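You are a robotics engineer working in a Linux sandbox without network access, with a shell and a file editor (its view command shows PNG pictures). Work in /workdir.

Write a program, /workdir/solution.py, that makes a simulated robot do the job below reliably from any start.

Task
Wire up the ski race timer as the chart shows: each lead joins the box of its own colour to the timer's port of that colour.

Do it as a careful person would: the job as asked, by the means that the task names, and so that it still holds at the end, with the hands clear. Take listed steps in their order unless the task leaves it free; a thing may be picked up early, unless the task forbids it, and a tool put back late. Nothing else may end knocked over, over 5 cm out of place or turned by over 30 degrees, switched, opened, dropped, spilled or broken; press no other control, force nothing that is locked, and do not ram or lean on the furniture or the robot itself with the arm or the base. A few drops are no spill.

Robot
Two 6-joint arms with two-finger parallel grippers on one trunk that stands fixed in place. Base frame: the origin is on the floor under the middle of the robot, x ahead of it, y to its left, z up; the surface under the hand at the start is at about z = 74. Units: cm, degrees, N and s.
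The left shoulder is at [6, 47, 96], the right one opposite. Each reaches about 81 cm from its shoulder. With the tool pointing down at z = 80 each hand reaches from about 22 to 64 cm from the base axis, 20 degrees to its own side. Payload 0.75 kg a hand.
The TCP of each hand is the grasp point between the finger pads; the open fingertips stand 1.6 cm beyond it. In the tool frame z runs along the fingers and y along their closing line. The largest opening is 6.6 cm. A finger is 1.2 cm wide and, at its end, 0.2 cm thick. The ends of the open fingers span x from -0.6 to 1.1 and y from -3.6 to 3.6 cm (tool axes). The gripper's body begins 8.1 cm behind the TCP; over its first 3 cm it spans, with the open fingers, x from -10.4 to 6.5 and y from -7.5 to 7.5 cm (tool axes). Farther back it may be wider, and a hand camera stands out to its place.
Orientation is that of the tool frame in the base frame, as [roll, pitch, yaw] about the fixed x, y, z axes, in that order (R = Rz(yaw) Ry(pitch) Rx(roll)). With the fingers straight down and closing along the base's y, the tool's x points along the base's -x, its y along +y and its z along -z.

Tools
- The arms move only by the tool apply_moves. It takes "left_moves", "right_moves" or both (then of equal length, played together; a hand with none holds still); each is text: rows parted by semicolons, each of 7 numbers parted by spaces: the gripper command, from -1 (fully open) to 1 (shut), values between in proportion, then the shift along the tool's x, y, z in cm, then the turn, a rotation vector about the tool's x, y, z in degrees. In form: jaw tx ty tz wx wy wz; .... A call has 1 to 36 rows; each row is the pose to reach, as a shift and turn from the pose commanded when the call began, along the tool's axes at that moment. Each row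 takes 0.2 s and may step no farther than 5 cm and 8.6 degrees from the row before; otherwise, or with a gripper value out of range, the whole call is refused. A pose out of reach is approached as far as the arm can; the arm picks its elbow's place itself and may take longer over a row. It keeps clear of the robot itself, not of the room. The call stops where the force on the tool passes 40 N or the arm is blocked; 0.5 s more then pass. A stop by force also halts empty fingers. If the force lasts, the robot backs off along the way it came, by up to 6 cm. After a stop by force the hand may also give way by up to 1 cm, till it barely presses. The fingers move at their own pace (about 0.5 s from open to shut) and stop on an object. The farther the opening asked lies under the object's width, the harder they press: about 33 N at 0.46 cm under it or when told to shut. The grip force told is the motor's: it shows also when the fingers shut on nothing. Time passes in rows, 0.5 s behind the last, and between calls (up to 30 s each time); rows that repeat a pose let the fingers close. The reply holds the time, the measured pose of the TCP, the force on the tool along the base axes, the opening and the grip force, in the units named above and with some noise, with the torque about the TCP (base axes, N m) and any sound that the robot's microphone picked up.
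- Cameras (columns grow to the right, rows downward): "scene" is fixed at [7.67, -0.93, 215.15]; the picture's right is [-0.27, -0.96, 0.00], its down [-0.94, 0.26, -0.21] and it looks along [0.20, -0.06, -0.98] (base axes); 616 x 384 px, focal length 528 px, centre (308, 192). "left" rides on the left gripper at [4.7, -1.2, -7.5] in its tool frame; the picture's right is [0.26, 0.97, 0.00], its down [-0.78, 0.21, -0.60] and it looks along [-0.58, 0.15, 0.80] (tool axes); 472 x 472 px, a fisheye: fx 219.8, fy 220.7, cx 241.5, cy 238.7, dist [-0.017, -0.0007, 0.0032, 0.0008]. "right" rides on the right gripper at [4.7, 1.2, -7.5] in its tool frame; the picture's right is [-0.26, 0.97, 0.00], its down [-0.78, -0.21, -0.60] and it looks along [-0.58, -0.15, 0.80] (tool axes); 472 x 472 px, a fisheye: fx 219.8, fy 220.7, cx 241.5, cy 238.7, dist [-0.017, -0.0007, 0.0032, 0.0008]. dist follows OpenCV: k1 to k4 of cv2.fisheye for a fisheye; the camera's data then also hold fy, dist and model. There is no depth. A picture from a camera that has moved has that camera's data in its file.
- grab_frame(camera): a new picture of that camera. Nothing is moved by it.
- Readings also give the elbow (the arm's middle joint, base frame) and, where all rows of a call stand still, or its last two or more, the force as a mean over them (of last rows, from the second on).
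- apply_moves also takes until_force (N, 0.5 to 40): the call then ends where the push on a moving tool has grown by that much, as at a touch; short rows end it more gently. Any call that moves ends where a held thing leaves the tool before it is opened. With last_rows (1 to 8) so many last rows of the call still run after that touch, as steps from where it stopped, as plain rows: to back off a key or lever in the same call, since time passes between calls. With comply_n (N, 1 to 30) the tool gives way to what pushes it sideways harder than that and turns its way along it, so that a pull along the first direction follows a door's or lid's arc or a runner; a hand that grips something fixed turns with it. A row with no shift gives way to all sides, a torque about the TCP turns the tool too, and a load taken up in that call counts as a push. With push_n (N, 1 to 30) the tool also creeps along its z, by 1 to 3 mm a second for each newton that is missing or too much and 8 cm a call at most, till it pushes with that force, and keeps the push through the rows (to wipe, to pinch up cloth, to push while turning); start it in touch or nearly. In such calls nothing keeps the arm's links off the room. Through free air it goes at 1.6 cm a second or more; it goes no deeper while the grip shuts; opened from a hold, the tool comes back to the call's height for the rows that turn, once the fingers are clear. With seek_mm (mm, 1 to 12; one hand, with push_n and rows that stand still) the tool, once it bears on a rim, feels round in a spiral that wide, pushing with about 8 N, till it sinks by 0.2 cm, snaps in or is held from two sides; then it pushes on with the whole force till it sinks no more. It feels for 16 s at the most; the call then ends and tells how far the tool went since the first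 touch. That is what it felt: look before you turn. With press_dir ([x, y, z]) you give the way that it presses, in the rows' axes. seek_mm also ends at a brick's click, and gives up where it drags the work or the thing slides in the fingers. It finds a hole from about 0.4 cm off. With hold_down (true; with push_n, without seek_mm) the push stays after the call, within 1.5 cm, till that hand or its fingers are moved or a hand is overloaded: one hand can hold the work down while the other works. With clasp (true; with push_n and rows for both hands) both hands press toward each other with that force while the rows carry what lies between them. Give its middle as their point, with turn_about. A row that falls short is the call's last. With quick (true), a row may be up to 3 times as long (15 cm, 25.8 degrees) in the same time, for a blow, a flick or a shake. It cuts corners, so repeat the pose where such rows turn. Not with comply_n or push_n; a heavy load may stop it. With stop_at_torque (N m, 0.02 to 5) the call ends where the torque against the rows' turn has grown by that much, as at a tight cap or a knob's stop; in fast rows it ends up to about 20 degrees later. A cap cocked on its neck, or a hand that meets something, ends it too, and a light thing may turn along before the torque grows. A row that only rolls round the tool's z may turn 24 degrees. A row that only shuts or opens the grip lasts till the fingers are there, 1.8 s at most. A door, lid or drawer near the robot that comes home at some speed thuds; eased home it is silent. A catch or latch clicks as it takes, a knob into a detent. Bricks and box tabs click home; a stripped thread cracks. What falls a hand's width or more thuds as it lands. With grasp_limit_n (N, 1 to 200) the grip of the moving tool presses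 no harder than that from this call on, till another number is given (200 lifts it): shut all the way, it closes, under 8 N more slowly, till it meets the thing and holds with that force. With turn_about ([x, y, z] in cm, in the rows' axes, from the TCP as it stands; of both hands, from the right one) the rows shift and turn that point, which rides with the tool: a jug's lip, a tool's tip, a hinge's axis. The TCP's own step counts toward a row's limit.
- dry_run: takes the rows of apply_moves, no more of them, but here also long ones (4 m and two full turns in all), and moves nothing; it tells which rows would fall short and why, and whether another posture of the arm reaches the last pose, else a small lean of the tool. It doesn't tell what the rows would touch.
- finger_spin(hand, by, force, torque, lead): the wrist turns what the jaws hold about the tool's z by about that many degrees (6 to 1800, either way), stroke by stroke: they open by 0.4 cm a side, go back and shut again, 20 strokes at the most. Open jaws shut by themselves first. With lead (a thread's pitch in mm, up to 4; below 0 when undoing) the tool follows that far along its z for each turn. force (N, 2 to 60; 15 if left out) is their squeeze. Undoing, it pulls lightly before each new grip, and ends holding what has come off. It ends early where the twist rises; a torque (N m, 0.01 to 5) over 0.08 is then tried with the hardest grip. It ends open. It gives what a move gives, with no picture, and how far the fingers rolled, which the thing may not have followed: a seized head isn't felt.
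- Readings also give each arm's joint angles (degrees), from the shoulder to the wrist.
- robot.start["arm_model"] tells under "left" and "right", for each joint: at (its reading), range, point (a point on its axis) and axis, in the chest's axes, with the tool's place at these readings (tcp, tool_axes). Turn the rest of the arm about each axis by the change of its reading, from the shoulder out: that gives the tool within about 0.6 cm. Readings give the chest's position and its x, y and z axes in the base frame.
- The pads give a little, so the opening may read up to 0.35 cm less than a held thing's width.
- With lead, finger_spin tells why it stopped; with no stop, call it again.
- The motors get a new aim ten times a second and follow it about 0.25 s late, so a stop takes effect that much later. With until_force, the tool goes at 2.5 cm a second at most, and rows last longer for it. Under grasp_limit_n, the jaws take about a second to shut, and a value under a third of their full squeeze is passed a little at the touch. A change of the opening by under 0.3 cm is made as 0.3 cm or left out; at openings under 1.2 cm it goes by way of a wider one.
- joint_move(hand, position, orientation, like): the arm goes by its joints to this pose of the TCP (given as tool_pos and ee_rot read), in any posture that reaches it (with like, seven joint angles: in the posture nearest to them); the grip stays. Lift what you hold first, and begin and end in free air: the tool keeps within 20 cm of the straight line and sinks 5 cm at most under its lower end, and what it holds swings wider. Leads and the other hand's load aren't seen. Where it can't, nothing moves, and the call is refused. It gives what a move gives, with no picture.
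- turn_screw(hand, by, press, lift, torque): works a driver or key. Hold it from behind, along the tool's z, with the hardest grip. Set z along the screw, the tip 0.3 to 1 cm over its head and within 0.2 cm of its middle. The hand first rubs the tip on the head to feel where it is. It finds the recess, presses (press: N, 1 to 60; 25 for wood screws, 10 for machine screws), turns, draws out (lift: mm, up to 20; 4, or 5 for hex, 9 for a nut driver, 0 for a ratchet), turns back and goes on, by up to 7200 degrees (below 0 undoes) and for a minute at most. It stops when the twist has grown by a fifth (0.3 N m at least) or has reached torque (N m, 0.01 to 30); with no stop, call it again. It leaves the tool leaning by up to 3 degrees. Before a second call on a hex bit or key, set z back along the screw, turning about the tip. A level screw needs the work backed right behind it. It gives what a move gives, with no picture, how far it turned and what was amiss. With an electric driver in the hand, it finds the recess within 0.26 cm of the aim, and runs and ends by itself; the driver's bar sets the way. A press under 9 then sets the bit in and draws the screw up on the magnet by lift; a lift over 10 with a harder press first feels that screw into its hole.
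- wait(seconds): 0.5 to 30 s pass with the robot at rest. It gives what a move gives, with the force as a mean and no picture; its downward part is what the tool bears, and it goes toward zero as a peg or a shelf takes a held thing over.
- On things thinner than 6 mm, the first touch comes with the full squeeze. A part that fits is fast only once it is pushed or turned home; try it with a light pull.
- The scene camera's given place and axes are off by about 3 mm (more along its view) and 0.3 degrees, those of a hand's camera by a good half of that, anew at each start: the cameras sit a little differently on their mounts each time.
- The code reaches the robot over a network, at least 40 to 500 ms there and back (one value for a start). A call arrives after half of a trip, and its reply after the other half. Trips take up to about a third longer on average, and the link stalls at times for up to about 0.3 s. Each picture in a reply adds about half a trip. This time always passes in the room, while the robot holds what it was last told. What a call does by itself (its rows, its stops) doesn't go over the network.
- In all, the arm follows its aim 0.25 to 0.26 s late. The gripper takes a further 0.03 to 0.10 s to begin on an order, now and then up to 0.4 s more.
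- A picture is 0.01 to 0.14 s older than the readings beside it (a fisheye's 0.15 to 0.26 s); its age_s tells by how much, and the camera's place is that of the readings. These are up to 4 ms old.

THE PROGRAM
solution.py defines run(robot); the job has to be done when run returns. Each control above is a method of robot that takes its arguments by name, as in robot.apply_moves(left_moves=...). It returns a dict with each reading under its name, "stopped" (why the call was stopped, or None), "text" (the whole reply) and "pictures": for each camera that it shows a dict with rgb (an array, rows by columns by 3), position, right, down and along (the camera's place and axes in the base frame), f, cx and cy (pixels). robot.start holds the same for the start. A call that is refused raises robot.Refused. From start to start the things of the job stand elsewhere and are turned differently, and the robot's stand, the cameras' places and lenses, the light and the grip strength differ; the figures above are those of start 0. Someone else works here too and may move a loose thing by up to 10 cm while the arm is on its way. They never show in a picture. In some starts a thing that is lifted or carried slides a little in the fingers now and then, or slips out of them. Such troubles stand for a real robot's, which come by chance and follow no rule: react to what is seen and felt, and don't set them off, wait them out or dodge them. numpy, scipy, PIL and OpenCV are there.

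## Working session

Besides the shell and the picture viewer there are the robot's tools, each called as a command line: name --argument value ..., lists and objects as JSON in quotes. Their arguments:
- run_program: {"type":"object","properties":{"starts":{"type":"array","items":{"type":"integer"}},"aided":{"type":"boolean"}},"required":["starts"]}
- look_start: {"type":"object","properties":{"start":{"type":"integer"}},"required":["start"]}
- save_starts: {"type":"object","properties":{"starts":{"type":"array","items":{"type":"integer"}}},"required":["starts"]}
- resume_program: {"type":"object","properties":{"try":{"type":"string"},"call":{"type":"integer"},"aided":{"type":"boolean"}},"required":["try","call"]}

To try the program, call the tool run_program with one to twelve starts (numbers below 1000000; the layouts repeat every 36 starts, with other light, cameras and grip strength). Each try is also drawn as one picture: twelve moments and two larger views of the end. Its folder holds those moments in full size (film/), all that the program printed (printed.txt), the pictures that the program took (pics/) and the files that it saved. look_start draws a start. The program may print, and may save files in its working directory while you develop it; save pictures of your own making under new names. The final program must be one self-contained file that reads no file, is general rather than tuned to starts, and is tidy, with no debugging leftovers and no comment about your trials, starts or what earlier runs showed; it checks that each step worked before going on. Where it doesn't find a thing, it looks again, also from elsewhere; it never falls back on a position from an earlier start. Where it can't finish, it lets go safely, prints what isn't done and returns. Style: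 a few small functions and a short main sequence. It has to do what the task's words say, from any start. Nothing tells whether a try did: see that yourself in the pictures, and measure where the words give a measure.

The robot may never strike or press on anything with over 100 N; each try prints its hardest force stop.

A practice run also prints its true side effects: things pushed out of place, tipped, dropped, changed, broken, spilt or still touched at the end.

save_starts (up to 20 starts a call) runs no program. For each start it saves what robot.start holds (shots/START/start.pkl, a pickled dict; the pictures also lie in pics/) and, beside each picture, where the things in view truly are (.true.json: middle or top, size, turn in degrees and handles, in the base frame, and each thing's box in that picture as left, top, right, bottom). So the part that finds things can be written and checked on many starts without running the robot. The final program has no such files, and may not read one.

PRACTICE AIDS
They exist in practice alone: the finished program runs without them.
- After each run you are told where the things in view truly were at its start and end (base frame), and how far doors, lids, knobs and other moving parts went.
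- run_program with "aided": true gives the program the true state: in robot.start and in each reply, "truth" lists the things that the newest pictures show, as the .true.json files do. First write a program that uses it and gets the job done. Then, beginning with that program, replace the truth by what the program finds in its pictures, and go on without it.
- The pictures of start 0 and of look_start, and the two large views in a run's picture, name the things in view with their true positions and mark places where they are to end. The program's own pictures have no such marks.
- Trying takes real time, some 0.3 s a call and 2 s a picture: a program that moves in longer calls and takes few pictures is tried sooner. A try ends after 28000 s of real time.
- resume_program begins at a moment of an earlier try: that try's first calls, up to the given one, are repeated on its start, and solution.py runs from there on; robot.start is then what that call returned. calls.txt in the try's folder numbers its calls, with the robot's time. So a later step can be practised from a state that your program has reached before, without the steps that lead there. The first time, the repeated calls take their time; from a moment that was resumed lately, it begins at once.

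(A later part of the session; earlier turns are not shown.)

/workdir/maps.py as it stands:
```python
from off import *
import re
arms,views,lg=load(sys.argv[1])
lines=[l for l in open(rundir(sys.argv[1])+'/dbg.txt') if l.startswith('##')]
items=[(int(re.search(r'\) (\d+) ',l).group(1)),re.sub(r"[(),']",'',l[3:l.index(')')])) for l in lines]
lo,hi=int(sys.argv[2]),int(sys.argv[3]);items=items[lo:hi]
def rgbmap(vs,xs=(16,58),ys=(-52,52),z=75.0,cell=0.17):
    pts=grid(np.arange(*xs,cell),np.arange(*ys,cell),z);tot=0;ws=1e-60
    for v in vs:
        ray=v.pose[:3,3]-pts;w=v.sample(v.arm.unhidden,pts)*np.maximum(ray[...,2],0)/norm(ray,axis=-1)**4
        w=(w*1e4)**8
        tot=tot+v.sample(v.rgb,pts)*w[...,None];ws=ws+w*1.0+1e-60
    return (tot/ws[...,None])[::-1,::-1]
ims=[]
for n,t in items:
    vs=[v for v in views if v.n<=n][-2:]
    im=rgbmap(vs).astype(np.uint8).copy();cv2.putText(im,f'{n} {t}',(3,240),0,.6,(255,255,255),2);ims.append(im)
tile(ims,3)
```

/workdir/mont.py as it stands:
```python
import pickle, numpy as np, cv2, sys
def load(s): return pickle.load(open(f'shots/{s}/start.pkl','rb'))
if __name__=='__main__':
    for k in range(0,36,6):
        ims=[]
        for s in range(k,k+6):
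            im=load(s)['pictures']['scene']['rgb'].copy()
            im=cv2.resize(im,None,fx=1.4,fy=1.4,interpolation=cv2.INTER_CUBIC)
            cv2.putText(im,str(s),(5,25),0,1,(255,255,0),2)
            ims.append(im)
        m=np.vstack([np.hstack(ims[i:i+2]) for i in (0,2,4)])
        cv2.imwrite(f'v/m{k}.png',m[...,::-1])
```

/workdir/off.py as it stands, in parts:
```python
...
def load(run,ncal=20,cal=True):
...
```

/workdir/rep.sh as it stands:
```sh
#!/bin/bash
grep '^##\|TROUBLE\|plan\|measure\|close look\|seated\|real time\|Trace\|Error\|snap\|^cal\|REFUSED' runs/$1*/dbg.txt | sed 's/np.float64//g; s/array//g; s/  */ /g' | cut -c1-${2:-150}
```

View /workdir/v/m0a.png

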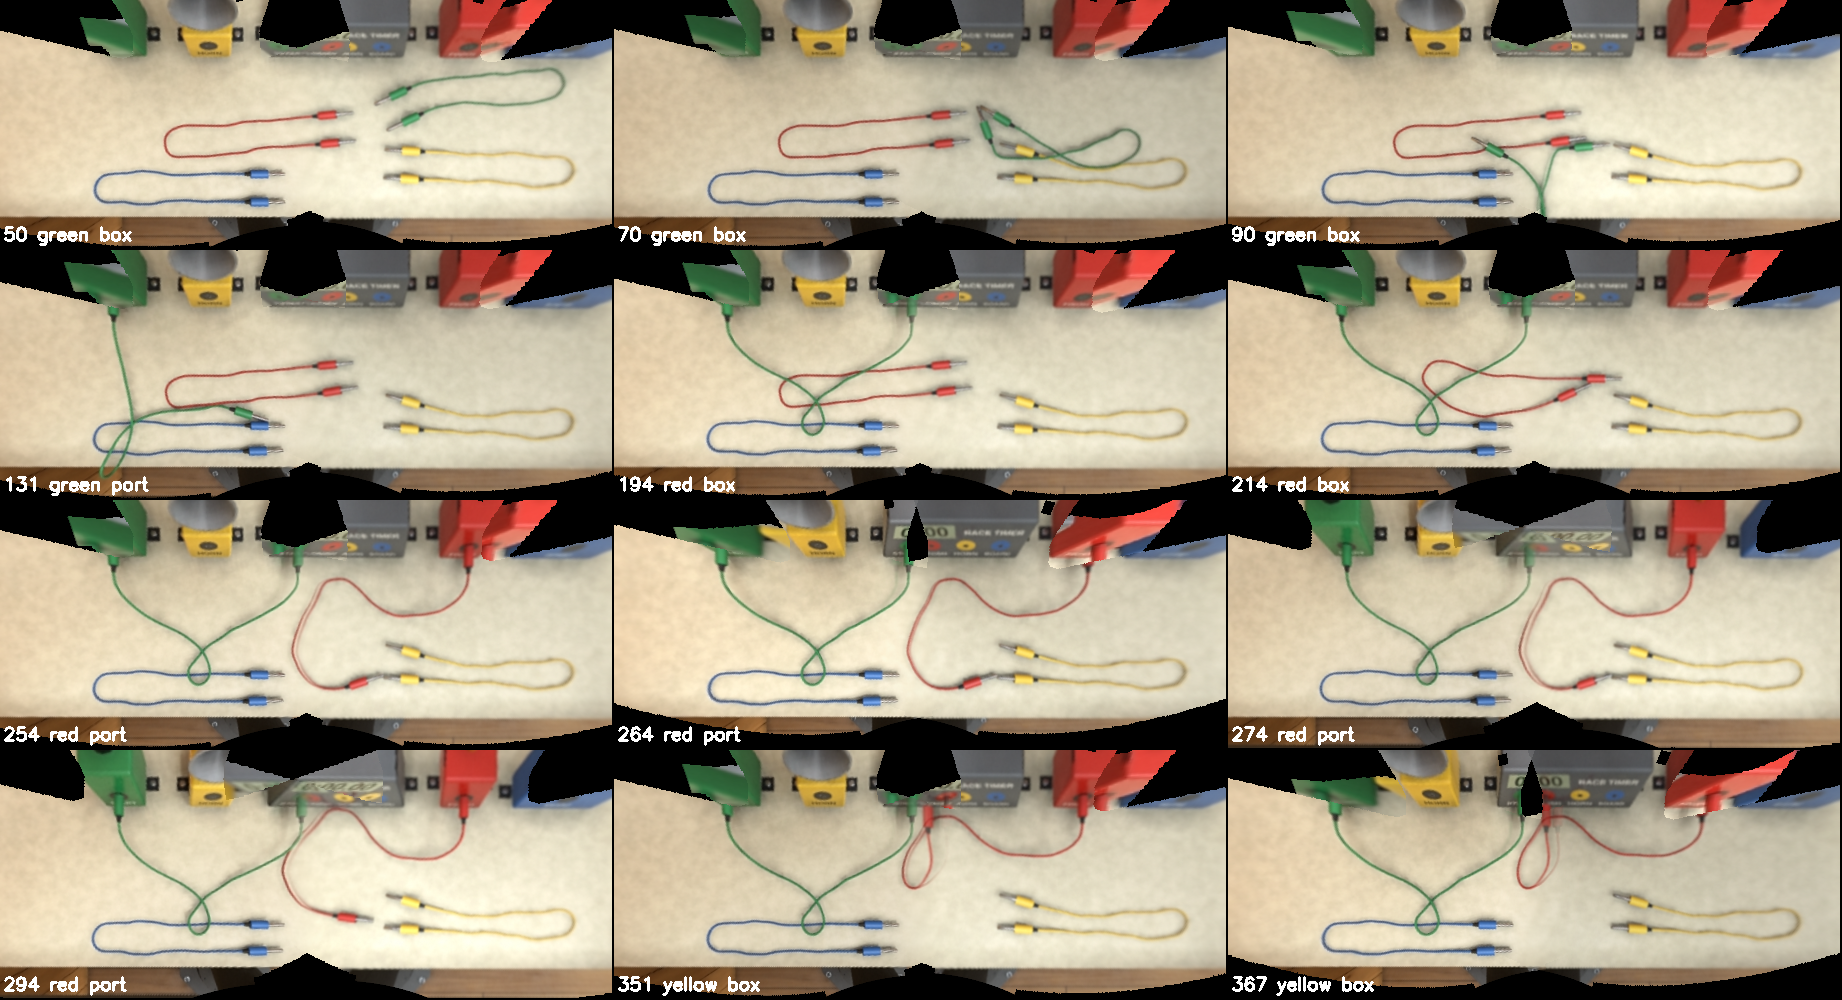

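View /workdir/v/m2a.png

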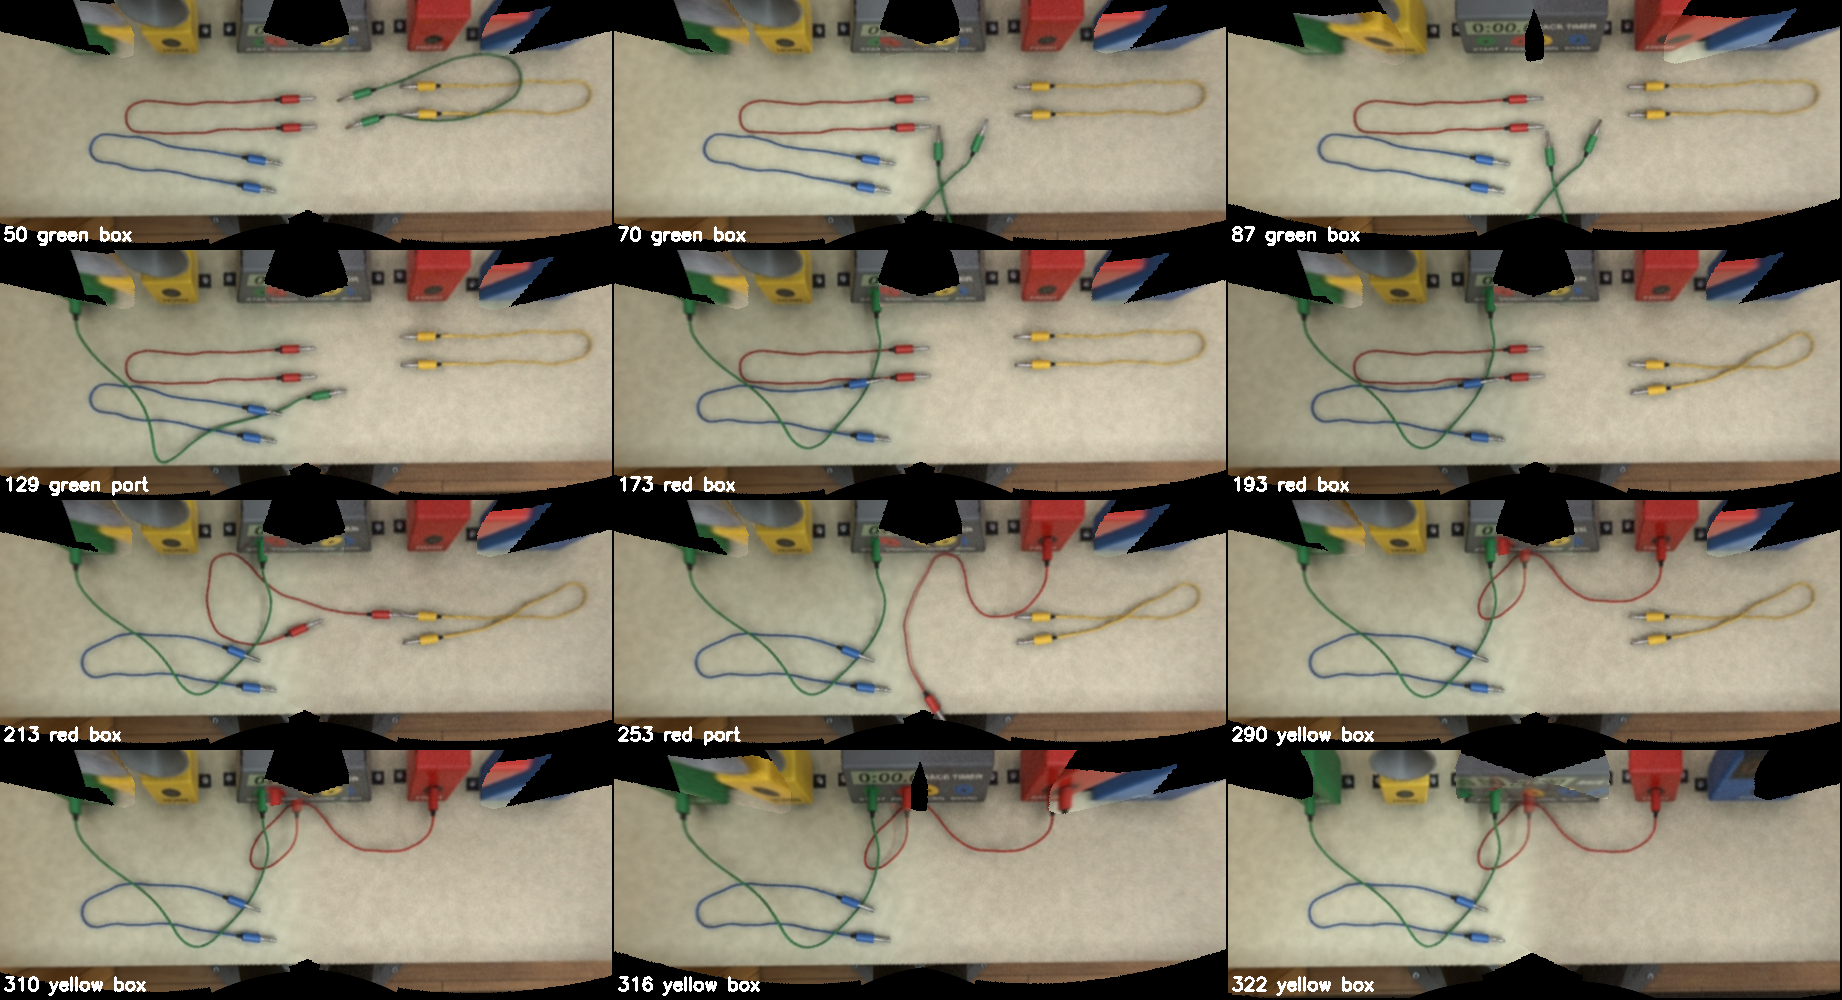

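```bash
cd /workdir; python3 maps.py 020_start2 25 34; cp v/a.png v/m2b.png; ./rep.sh 020_start2 130 | sed -n '/yellow.*box.* 290/,/blue.*port.* 532/p' | grep -v "no yellow" | grep -v "^## ('yellow.*(0.0"
```

```text
## ('yellow', 'box') 290 [(0.95, 34.3, -21.0, 100), (0.76, 38.1, -20.6, 90), (0.17, 39.5, -19.8, -170), (0.17, 37.7, -33.0, 100)] 
 plan right yellow [ 38.1 -20.6] (30, 0, 0) (([34.3, 3. ]), 30)
 close look 292 1.37 0.57 [ 38.1 -20.6 75.07] [ 38.16 -20.55 75.05] 90 91 pitch 0.5
## ('blue', 'box') 400 [(0.91, 26.1, 9.2, -100), (0.82, 32.3, 11.8, -110), (0.26, 33.7, 15.6, 70), (0.22, 26.7, 13.2, 80)] ['right
 plan left blue [26.1 9.2] (30, 0, 0) (([30.3, -5. ]), -60)
 close look 402 1.23 0.46 [26.1 9.2 75.07] [26.08 9.14 75.04] -100 -97 pitch 0.3
## ('blue', 'box') 420 [(0.8, 30.1, -4.6, -70), (0.79, 32.5, 11.6, -120), (0.27, 28.3, -1.0, 120), (0.27, 34.5, 15.4, 60)] ['right
 plan right blue [30.1 -4.6] (30, 0, 0) None
 close look 422 1.12 0.39 [30.1 -4.6 75.07] [30.3 -4.88 75.04] -70 -63 pitch 0.1
 measure 430 0.39 held [ 0.02 -0.01 -0.07] [ 0. -1.07 0.36] socket [0. 0.06 0.03] q [ 25.41 9.88 133.01 -30.42 29.6 54.74]
 call 446 apply_moves stopped: stopped in row 3 (right hand): the force on the tool passed its limit at 40 N (the readings are fro
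 call 449 apply_moves stopped: stopped in row 3 (right hand): the force on the tool passed its limit at 40 N (the readings are fro
 push 449 36 [ 3.59 -0.16 0.2 ] [ 0.54 -1.15 -1.43] [-5.6, -0.2, 5.7] 1.34 snap
 seated 454 0.36 3.08 [-1.42 0.01 0.04] [-0. -0.56 -0.26]
## ('blue', 'port') 462 [(0.89, 32.9, 12.4, 70), (0.44, 48.7, -39.6, 70), (0.28, 45.1, -39.2, 170), (0.26, 31.1, 8.2, -110)] ['rig
 plan right blue [32.9 12.4] (30, 0, 0) None
 close look 464 1.18 0.43 [32.9 12.4 75.07] [32.89 12.44 75.05] 70 63 pitch -0.3
 call 473 apply_moves stopped: stopped in row 10 (right hand): the force on the tool passed its limit at 44 N (the readings are fr
 TROUBLE the right arm did not get to its goal 479
## ('blue', 'port') 485 [(0.94, 32.5, 11.6, 80), (0.39, 48.7, -40.8, -70), (0.26, 45.3, -40.4, 170), (0.18, 31.7, 7.6, -100)] ['ri
 plan right blue [32.5 11.6] (30, 0, 0) None
 close look 487 1.16 0.46 [32.5 11.6 75.07] [32.38 11.41 75.03] 80 79 pitch 0.7
 call 494 apply_moves stopped: stopped in row 13 (right hand): the force on the tool passed its limit at 41 N (the readings are fr
 TROUBLE the right arm did not get to its goal 500
## ('blue', 'port') 506 [(0.53, 32.3, 11.0, 80), (0.45, 48.5, -38.4, -70), (0.26, 44.9, -38.2, 170), (0.18, 41.5, -36.2, 150)] ['r
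 TROUBLE no blue plug lies where it can be grasped 506
## ('blue', 'port') 512 [(0.81, 32.3, 11.0, 80), (0.45, 48.7, -39.8, 80), (0.26, 45.3, -39.4, 170), (0.18, 31.3, 4.8, -100)] ['rig
 plan right blue [32.3 11. ] (30, 0, 0) (([36.3, 11. ]), 60)
 close look 514 0.97 0.41 [32.3 11. 75.07] [32.36 11.07 75.02] 80 79 pitch 1.0
## ('blue', 'port') 532 [(0.85, 36.1, 10.6, 70), (0.47, 48.7, -39.6, 80), (0.27, 45.3, -39.4, 170), (0.19, 32.5, -23.4, -40)] ['ri
```

View /workdir/v/m2b.png

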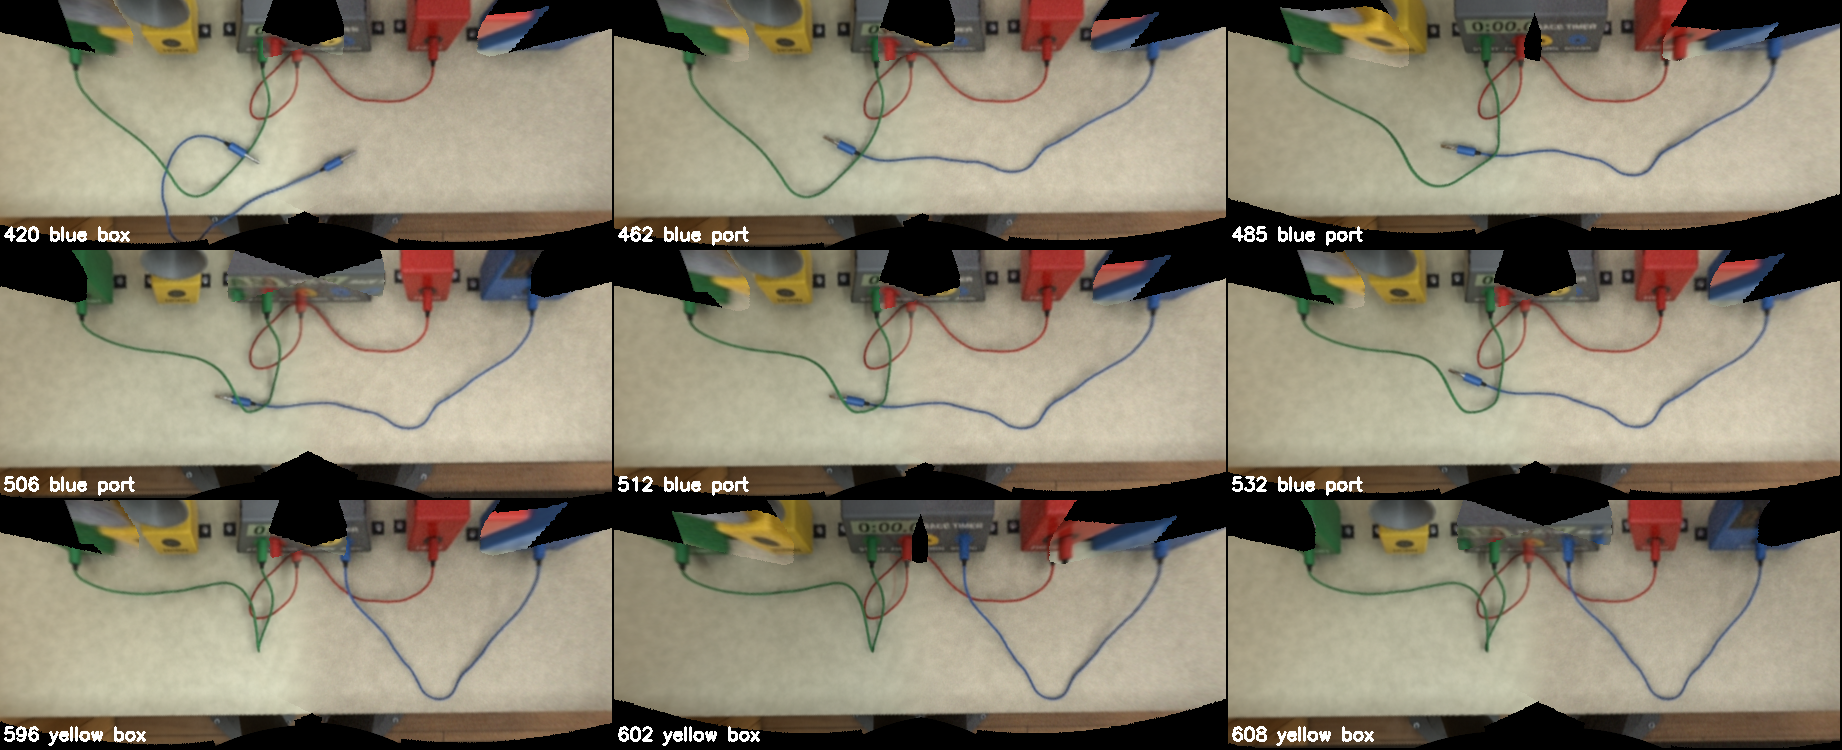

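```bash
cd /workdir; python3 - <<'E'
import pickle,json,glob
import numpy as np
for run,rng,col in (('020_start2',range(292,306),'yellow'),('020_start0',range(385,399),'yellow')):
    st,lg=pickle.load(open(f'runs/{run}/log.pkl','rb'))
    for n in rng:
        nm,kw,r=lg[n]
        if nm!='apply_moves': continue
        print(n+1,r['right_tool_pos'],r['right_width'],r.get('heard'),[(t['centre'],t.get('tilt')) for t in r['truth'] if t['name']==col+' jack plug'],[(t['centre'],t['top_z']) for t in r['truth'] if t['name']==col+' lead'])
    print()
E
ls shots/0 shots/0/pics; cat layout.py | head -40
```

```text
293 [38.26, -21.94, 79.54] 2.53 None [([37.8, -19.7, 74.7], 90), ([33.8, -20.0, 74.7], 90)] [([38.3, -36.3, 74.3], 74.7)]
294 [38.05, -21.64, 78.38] 2.53 None [([37.8, -19.7, 74.7], 90), ([33.8, -20.0, 74.7], 90)] [([38.3, -36.3, 74.3], 74.7)]
295 [38.23, -21.55, 77.86] 2.53 None [([37.8, -19.7, 74.7], 90), ([33.8, -20.0, 74.7], 90)] [([38.3, -36.3, 74.3], 74.7)]
296 [38.34, -21.62, 76.21] 2.47 None [([37.8, -19.7, 74.7], 90), ([33.8, -20.0, 74.7], 90)] [([38.3, -36.3, 74.3], 74.7)]
297 [38.53, -21.54, 76.22] 1.33 None [([37.9, -19.7, 74.7], 90), ([33.8, -20.0, 74.7], 90)] [([38.3, -36.2, 74.3], 74.7)]
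298 [38.16, -21.95, 82.5] 1.33 None [([37.7, -20.1, 81.0], 89), ([33.5, -20.1, 74.8], 90)] [([38.4, -36.0, 76.0], 81.1)]
299 [34.22, 1.62, 79.28] 1.33 None [([34.9, 3.6, 78.6], 92), ([21.2, 3.2, 31.5], 11)] [([22.4, -0.4, 59.9], 78.4)]
300 [34.42, 1.52, 76.68] 1.33 None [([35.0, 3.6, 76.0], 93), ([21.5, 2.4, 29.1], 6)] [([21.9, 0.1, 58.4], 75.8)]
301 [34.39, 1.45, 75.63] 1.33 None [([35.0, 3.5, 74.9], 93), ([16.9, 2.5, 29.0], 5)] [([20.2, 0.2, 58.1], 74.9)]
302 [34.41, 1.36, 75.53] 2.53 thud, thud [([10.0, -4.8, 15.1], 100), ([28.0, -2.3, 0.8], 90)] [([25.6, 8.4, 4.2], 14.6)]
303 [34.14, 1.64, 87.9] 2.53 None [([10.0, -4.8, 15.1], 100), ([28.5, -3.9, 0.8], 90)] [([25.5, 8.0, 4.2], 14.6)]
304 [30.34, -38.16, 101.06] 6.53 None [([10.0, -4.8, 15.1], 100), ([28.5, -3.9, 0.8], 90)] [([25.5, 8.0, 4.2], 14.6)]
305 [30.27, -38.24, 101.03] 6.53 None [([10.0, -4.8, 15.1], 100), ([28.5, -3.9, 0.8], 90)] [([25.5, 8.0, 4.2], 14.6)]

386 [32.52, -17.39, 79.32] 2.5 None [([28.0, -16.3, 74.7], 90), ([33.0, -16.7, 74.8], 90)] [([29.0, -33.2, 74.3], 74.8)]
387 [32.66, -17.32, 78.22] 2.5 None [([28.0, -16.3, 74.7], 90), ([33.0, -16.7, 74.8], 90)] [([29.0, -33.2, 74.3], 74.8)]
388 [32.68, -17.31, 77.59] 2.5 None [([28.0, -16.3, 74.7], 90), ([33.0, -16.7, 74.8], 90)] [([29.0, -33.2, 74.3], 74.8)]
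389 [32.68, -17.46, 75.9] 2.5 None [([28.0, -16.3, 74.7], 90), ([33.0, -16.7, 74.8], 90)] [([29.0, -33.2, 74.3], 74.8)]
390 [32.43, -17.34, 75.92] 1.37 None [([28.0, -16.3, 74.7], 90), ([32.8, -16.6, 74.8], 90)] [([29.0, -33.2, 74.3], 74.8)]
391 [32.42, -17.4, 82.4] 1.35 None [([27.9, -16.3, 74.7], 90), ([32.8, -16.7, 81.2], 89)] [([28.9, -32.9, 75.8], 81.2)]
392 [32.3, 7.44, 79.56] 1.35 thud [([18.1, -10.4, 35.0], 48), ([33.2, 7.9, 78.2], 90)] [([20.8, -2.6, 60.8], 78.2)]
393 [32.3, 7.5, 76.97] 1.35 None [([17.4, -9.2, 29.9], 12), ([33.2, 7.9, 75.7], 90)] [([20.4, -3.5, 58.8], 75.7)]
394 [32.25, 7.45, 76.07] 1.35 None [([22.5, 0.6, 28.9], 8), ([33.2, 7.9, 74.8], 90)] [([21.9, -0.2, 58.2], 75.0)]
395 [32.51, 7.36, 76.06] 2.52 thud [([19.9, -4.9, 5.3], 90), ([10.8, -0.5, 15.6], 106)] [([25.9, -2.5, 5.2], 14.7)]
396 [31.86, 7.69, 87.72] 2.56 None [([19.9, -4.9, 5.3], 90), ([10.5, -0.6, 15.2], 101)] [([26.1, -2.5, 5.4], 14.6)]
397 [31.34, -37.24, 101.83] 6.55 None [([19.9, -4.9, 5.3], 90), ([10.5, -0.6, 15.2], 101)] [([26.1, -2.5, 5.4], 14.6)]
398 [31.3, -37.27, 101.81] 6.55 None [([19.9, -4.9, 5.3], 90), ([10.5, -0.6, 15.2], 101)] [([26.1, -2.5, 5.4], 14.6)]

shots/0:
pics
start.pkl

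shots/0/pics:
000_left.json
000_left.png
000_left.true.json
000_right.json
000_right.png
000_right.true.json
000_scene.json
000_scene.png
000_scene.true.json
import json, numpy as np, cv2, pickle
from mont import load
col={'green':(0,160,0),'red':(0,0,220),'yellow':(0,190,220),'blue':(220,80,0)}
ims=[]
names=set()
for s in range(36):
    th={}
    for c in ('scene','left','right'):
        for t in json.load(open(f'shots/{s}/pics/000_{c}.true.json'))['things']:
            th[(t['name'],tuple(t['centre']))]=t
            names.add(t['name'])
    d=load(s)
    im=np.full((200,400,3),255,np.uint8)
    P=lambda p:(int(200-p[1]*3.6),int(200-(p[0]-10)*3.6))
    for t in th.values():
        k=t['name'].split()[0]
        if k not in col or not ('plug' in t['name'] or 'lead' in t['name']): print('   ',t); continue
        if 'corners' in t:
            cv2.polylines(im,[np.array([P(p) for p in t['corners']])],True,col[k],1)
        else:
            a=np.radians(t['yaw']);u=np.array([-np.sin(a),np.cos(a),0])*3.5
            c=np.array(t['centre'])
            cv2.line(im,P(c-u),P(c+u),col[k],3)
    cv2.putText(im,str(s),(5,20),0,.6,(0,0,0),1)
    cv2.rectangle(im,(0,0),(399,199),(0,0,0),1)
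    cv2.line(im,P((20,-55)),P((20,55)),(128,128,128),1)
    cv2.line(im,P((50,-55)),P((50,55)),(128,128,128),1)
    ims.append(im)
    pl=[t for t in th.values() if 'plug' in t['name']]
    print(s,len(pl),'z',sorted(set(t['centre'][2] for t in pl)),'tilt',sorted(set(t['tilt'] for t in pl)),'x',min(t['centre'][0] for t in pl),max(t['centre'][0] for t in pl),'y',min(t['centre'][1] for t in pl),max(t['centre'][1] for t in pl),'topz',max(t.get('top_z',0) for t in th.values()),'cam',d['pictures']['scene']['position'],d['pictures']['scene']['f'],d['pictures']['scene']['rgb'].shape, d['chest position'], d['pictures']['left']['f'],d['pictures']['left']['rgb'].shape,d['pictures']['left'].get('model'))
print(names)
cv2.imwrite('v/lay.png',np.vstack([np.hstack(ims[i:i+4]) for i in range(0,36,4)]))
```

```bash
cd /workdir; for r in 020_start0 020_start2; do grep -A2 '   down' runs/$r/dbg.txt | grep -v '^--\|measure\|^##\|near' | sed 's/  */ /g' | cut -c1-90 | paste -s | sed 's/\t down/\n down/g' | cut -c1-200; done; python3 - <<'E'
import pickle
st,lg=pickle.load(open('runs/020_start0/log.pkl','rb'))
for n in range(353,361):
    nm,kw,r=lg[n]
    if nm!='apply_moves': continue
    print(n+1,kw['right_moves'].split(';')[-1],r['right_tool_pos'],r['right_ee_rot'],r['right_width'],r['right_contact_force'],r.get('right_mean force'),r['right_joint angles'],[(t['centre'],t.get('tilt')) for t in r['truth'] if t['name']=='yellow jack plug'])
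E
```

```text
 down [-0.01 -0.14 -0.06] [-0.8, -0.6, 10.2]	 width 1.33 57
 down [ 0.13 -0.14 -0.15] [-12.5, -13.1, 15.7]	 width 1.33 77
 down [-0.1 0.12 0. ] [-7.2, 15.3, 10.0]	 width 1.33 97
 down [-0.24 0.08 -0.16] [-5.8, 5.8, 9.1]	 width 1.33 138
 down [-0.09 0.02 0.02] [-3.4, 6.1, 4.4]	 width 1.35 201
 down [-0.16 -0.21 -0.07] [-9.4, -13.5, 10.3]	 width 1.33 221
 down [-0.07 -0.06 0.06] [-3.6, 7.8, 3.8]	 width 1.35 281
 down [ 0.08 0.09 -0.01] [-2.9, 9.2, 7.1]	 width 1.33 301
 down [ 0.2 -0.07 -0.27] [-8.8, -13.0, 22.3]	 width 2.23 358
 down [-0.02 -0.19 -0.18] [-9.9, -17.3, 22.8]	 width 2.3 374
 down [ 0.05 -0.02 -0.11] [-5.2, -7.5, 24.2]	 width 1.37 390
 down [-0.12 0.21 -0.07] [-3.3, 6.6, 5.1]	 width 1.33 488
 down [-0.07 0.02 -0.23] [-5.1, -9.6, 8.9]	 width 1.33 508
 down [-0.18 0.05 -0.21] [-1.1, -2.2, 10.1]	 width 1.37 549
 down [-0.2 0.02 -0.16] [-4.0, -9.4, 7.7]	 width 1.33 569
 down [ 0.1 -0.01 -0. ] [-2.9, -2.6, 8.3]	 width 1.33 57
 down [-0.06 0.11 0.1 ] [0.9, -3.0, 3.9]	 width 1.34 77
 down [0.06 0.14 0.08] [-2.6, 8.0, 6.7]	 width 1.33 94
 down [0.09 0.09 0.01] [0.3, 0.4, 5.4]	 width 1.33 136
 down [ 0.26 0.08 -0.01] [-9.6, -8.8, 9.9]	 width 1.34 180
 down [ 0.01 -0.02 0.03] [-5.4, 6.5, 6.7]	 width 1.33 200
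 down [ 0.04 0.17 -0.17] [-7.8, -8.6, 2.3]	 width 1.34 220
 down [ 0.03 -0.05 0.11] [-4.6, 8.0, 4.7]	 width 1.34 260
 down [ 0.08 0.11 -0.05] [-8.2, -8.2, 12.6]	 width 1.33 297
 down [ 0.12 -0.13 0.05] [-3.7, 5.5, 10.9]	 width 1.34 407
 down [-0.06 -0.16 0.1 ] [-4.8, -15.1, 7.0]	 width 1.34 427
 down [ 0.01 0.01 -0.01] [-5.2, -12.7, 5.2]	 width 1.33 471
 down [ 0.05 -0.04 0.01] [-3.8, -6.9, 5.2]	 width 1.33 492
 down [-0.02 -0.07 0.03] [-5.9, -11.1, 6.7]	 width 1.34 519
 down [-0.02 -0.08 -0.01] [-5.8, -12.3, 6.2]	 width 1.36 539
354 0.2424 1.1344 0.0908 2.1632 1.7326 0.4964 2.7403 [28.31, -18.18, 79.35] [-179.0, 30.3, -95.2] 2.54 [1.2, -0.2, 2.3] None [41.8, 16.4, 0.0, 135.6, 78.1, 19.7, -116.0] [([28.1, -16.5, 74.8], 90), ([33.0, -16.7, 74.8], 90)]
355 0.2424 -0.1525 -0.5814 0.9567 0.6441 -0.3708 -0.5460 [28.59, -17.93, 78.39] [-178.6, 29.8, -95.1] 2.54 [-2.3, -3.8, 3.6] None [42.2, 18.6, 0.0, 134.8, 81.4, 18.8, -119.5] [([28.1, -16.5, 74.8], 90), ([33.0, -16.7, 74.8], 90)]
356 0.2424 1.2691 0.4370 0.5814 -0.6068 0.7391 0.6358 [28.28, -18.21, 77.51] [-178.7, 29.8, -94.9] 2.54 [0.0, 1.5, 3.1] None [42.0, 20.0, 0.0, 135.6, 87.4, 18.9, -126.1] [([28.1, -16.5, 74.8], 90), ([33.0, -16.7, 74.8], 90)]
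357 0.2424 1.1103 0.0606 1.6706 -0.3013 0.4578 0.2572 [28.27, -18.7, 75.79] [-179.2, 29.5, -95.2] 2.63 [-8.8, -13.0, 22.3] None [41.3, 23.3, 0.0, 135.7, 95.2, 19.2, -135.0] [([28.1, -16.5, 74.8], 90), ([33.0, -16.7, 74.8], 90)]
358 1.0000 -0.0000 -0.0000 -0.0000 -0.0000 0.0000 -0.0000 [28.14, -18.64, 75.81] [-179.3, 29.8, -95.0] 2.23 [1.2, 0.3, 0.5] [-8.75, -13.71, 24.52] [41.3, 23.3, 0.0, 135.9, 96.0, 19.6, -135.9] [([28.2, -16.5, 74.7], 90), ([33.0, -16.7, 74.8], 90)]
359 0.2424 0.0000 -0.0000 -0.0000 0.0000 0.0000 -0.0000 [28.13, -18.66, 75.8] [-179.3, 29.7, -95.0] 2.54 [0.7, -0.3, 0.9] [0.23, 0.36, 0.75] [41.3, 23.3, 0.0, 135.8, 95.6, 19.5, -135.4] [([28.2, -16.5, 74.7], 90), ([33.0, -16.7, 74.8], 90)]
360 0.2424 -7.6094 -0.0779 -11.7083 0.2036 -2.4698 -0.4707 [28.09, -18.12, 89.03] [-179.8, 31.1, -95.4] 2.54 [0.3, -0.2, -5.7] None [41.5, -0.6, 0.0, 132.2, 42.0, 31.5, -76.2] [([28.2, -16.5, 74.7], 90), ([33.0, -16.7, 74.8], 90)]
```

```bash
cd /workdir; cat w9.py; cat w5.py | head -30
```

```text
from off import *
arms,views,lg=load(sys.argv[1])
bench=Bench(find_sockets(views[:20]))
for n in [int(x) for x in sys.argv[2:]]:
    vs=[v for v in views if v.n<=n][-2:]
    bench.table=bench.map(vs,(EDGE-3,bench.front+2),(-55,55))
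    for key in itertools.product(COLOURS,('box','port')):
        t=time.time();arm,*step=plan(bench,arms,key)
        print(key,[a.hand for a in able(arms,bench.sockets[key])],arm.hand, step[0], step[1][:2, 3],round(yaw_of(step[1])), step[2], None if step[3] is None else (step[3][:2, 3], round(yaw_of(step[3]))),round(time.time()-t,1))
from off import *
st=pickle.load(open('shots/2/start.pkl','rb'));rob=Fake(st);L,R=Arm(rob,'left'),Arm(rob,'right')
def ok(a,x,y,yaw,style=BEST_STYLE):
    t=grasp(pose((x,y,74.73),yaw),style);return all(a.posture(raised(t,b)) is not None for b in(13,0,6))
for x in (27,33,39,45):
    print('x',x)
    out=[]
    for yaw in range(-180,180,30):
        ys=[y for y in range(-36,50,2) if ok(L,x,y,yaw)]
        runs=[];
        for y in ys:
            if runs and y==runs[-1][1]+2: runs[-1][1]=y
            else: runs.append([y,y])
        out.append(f'{yaw}:{runs}')
    print(' ',' '.join(out))
print(L.limits)
```

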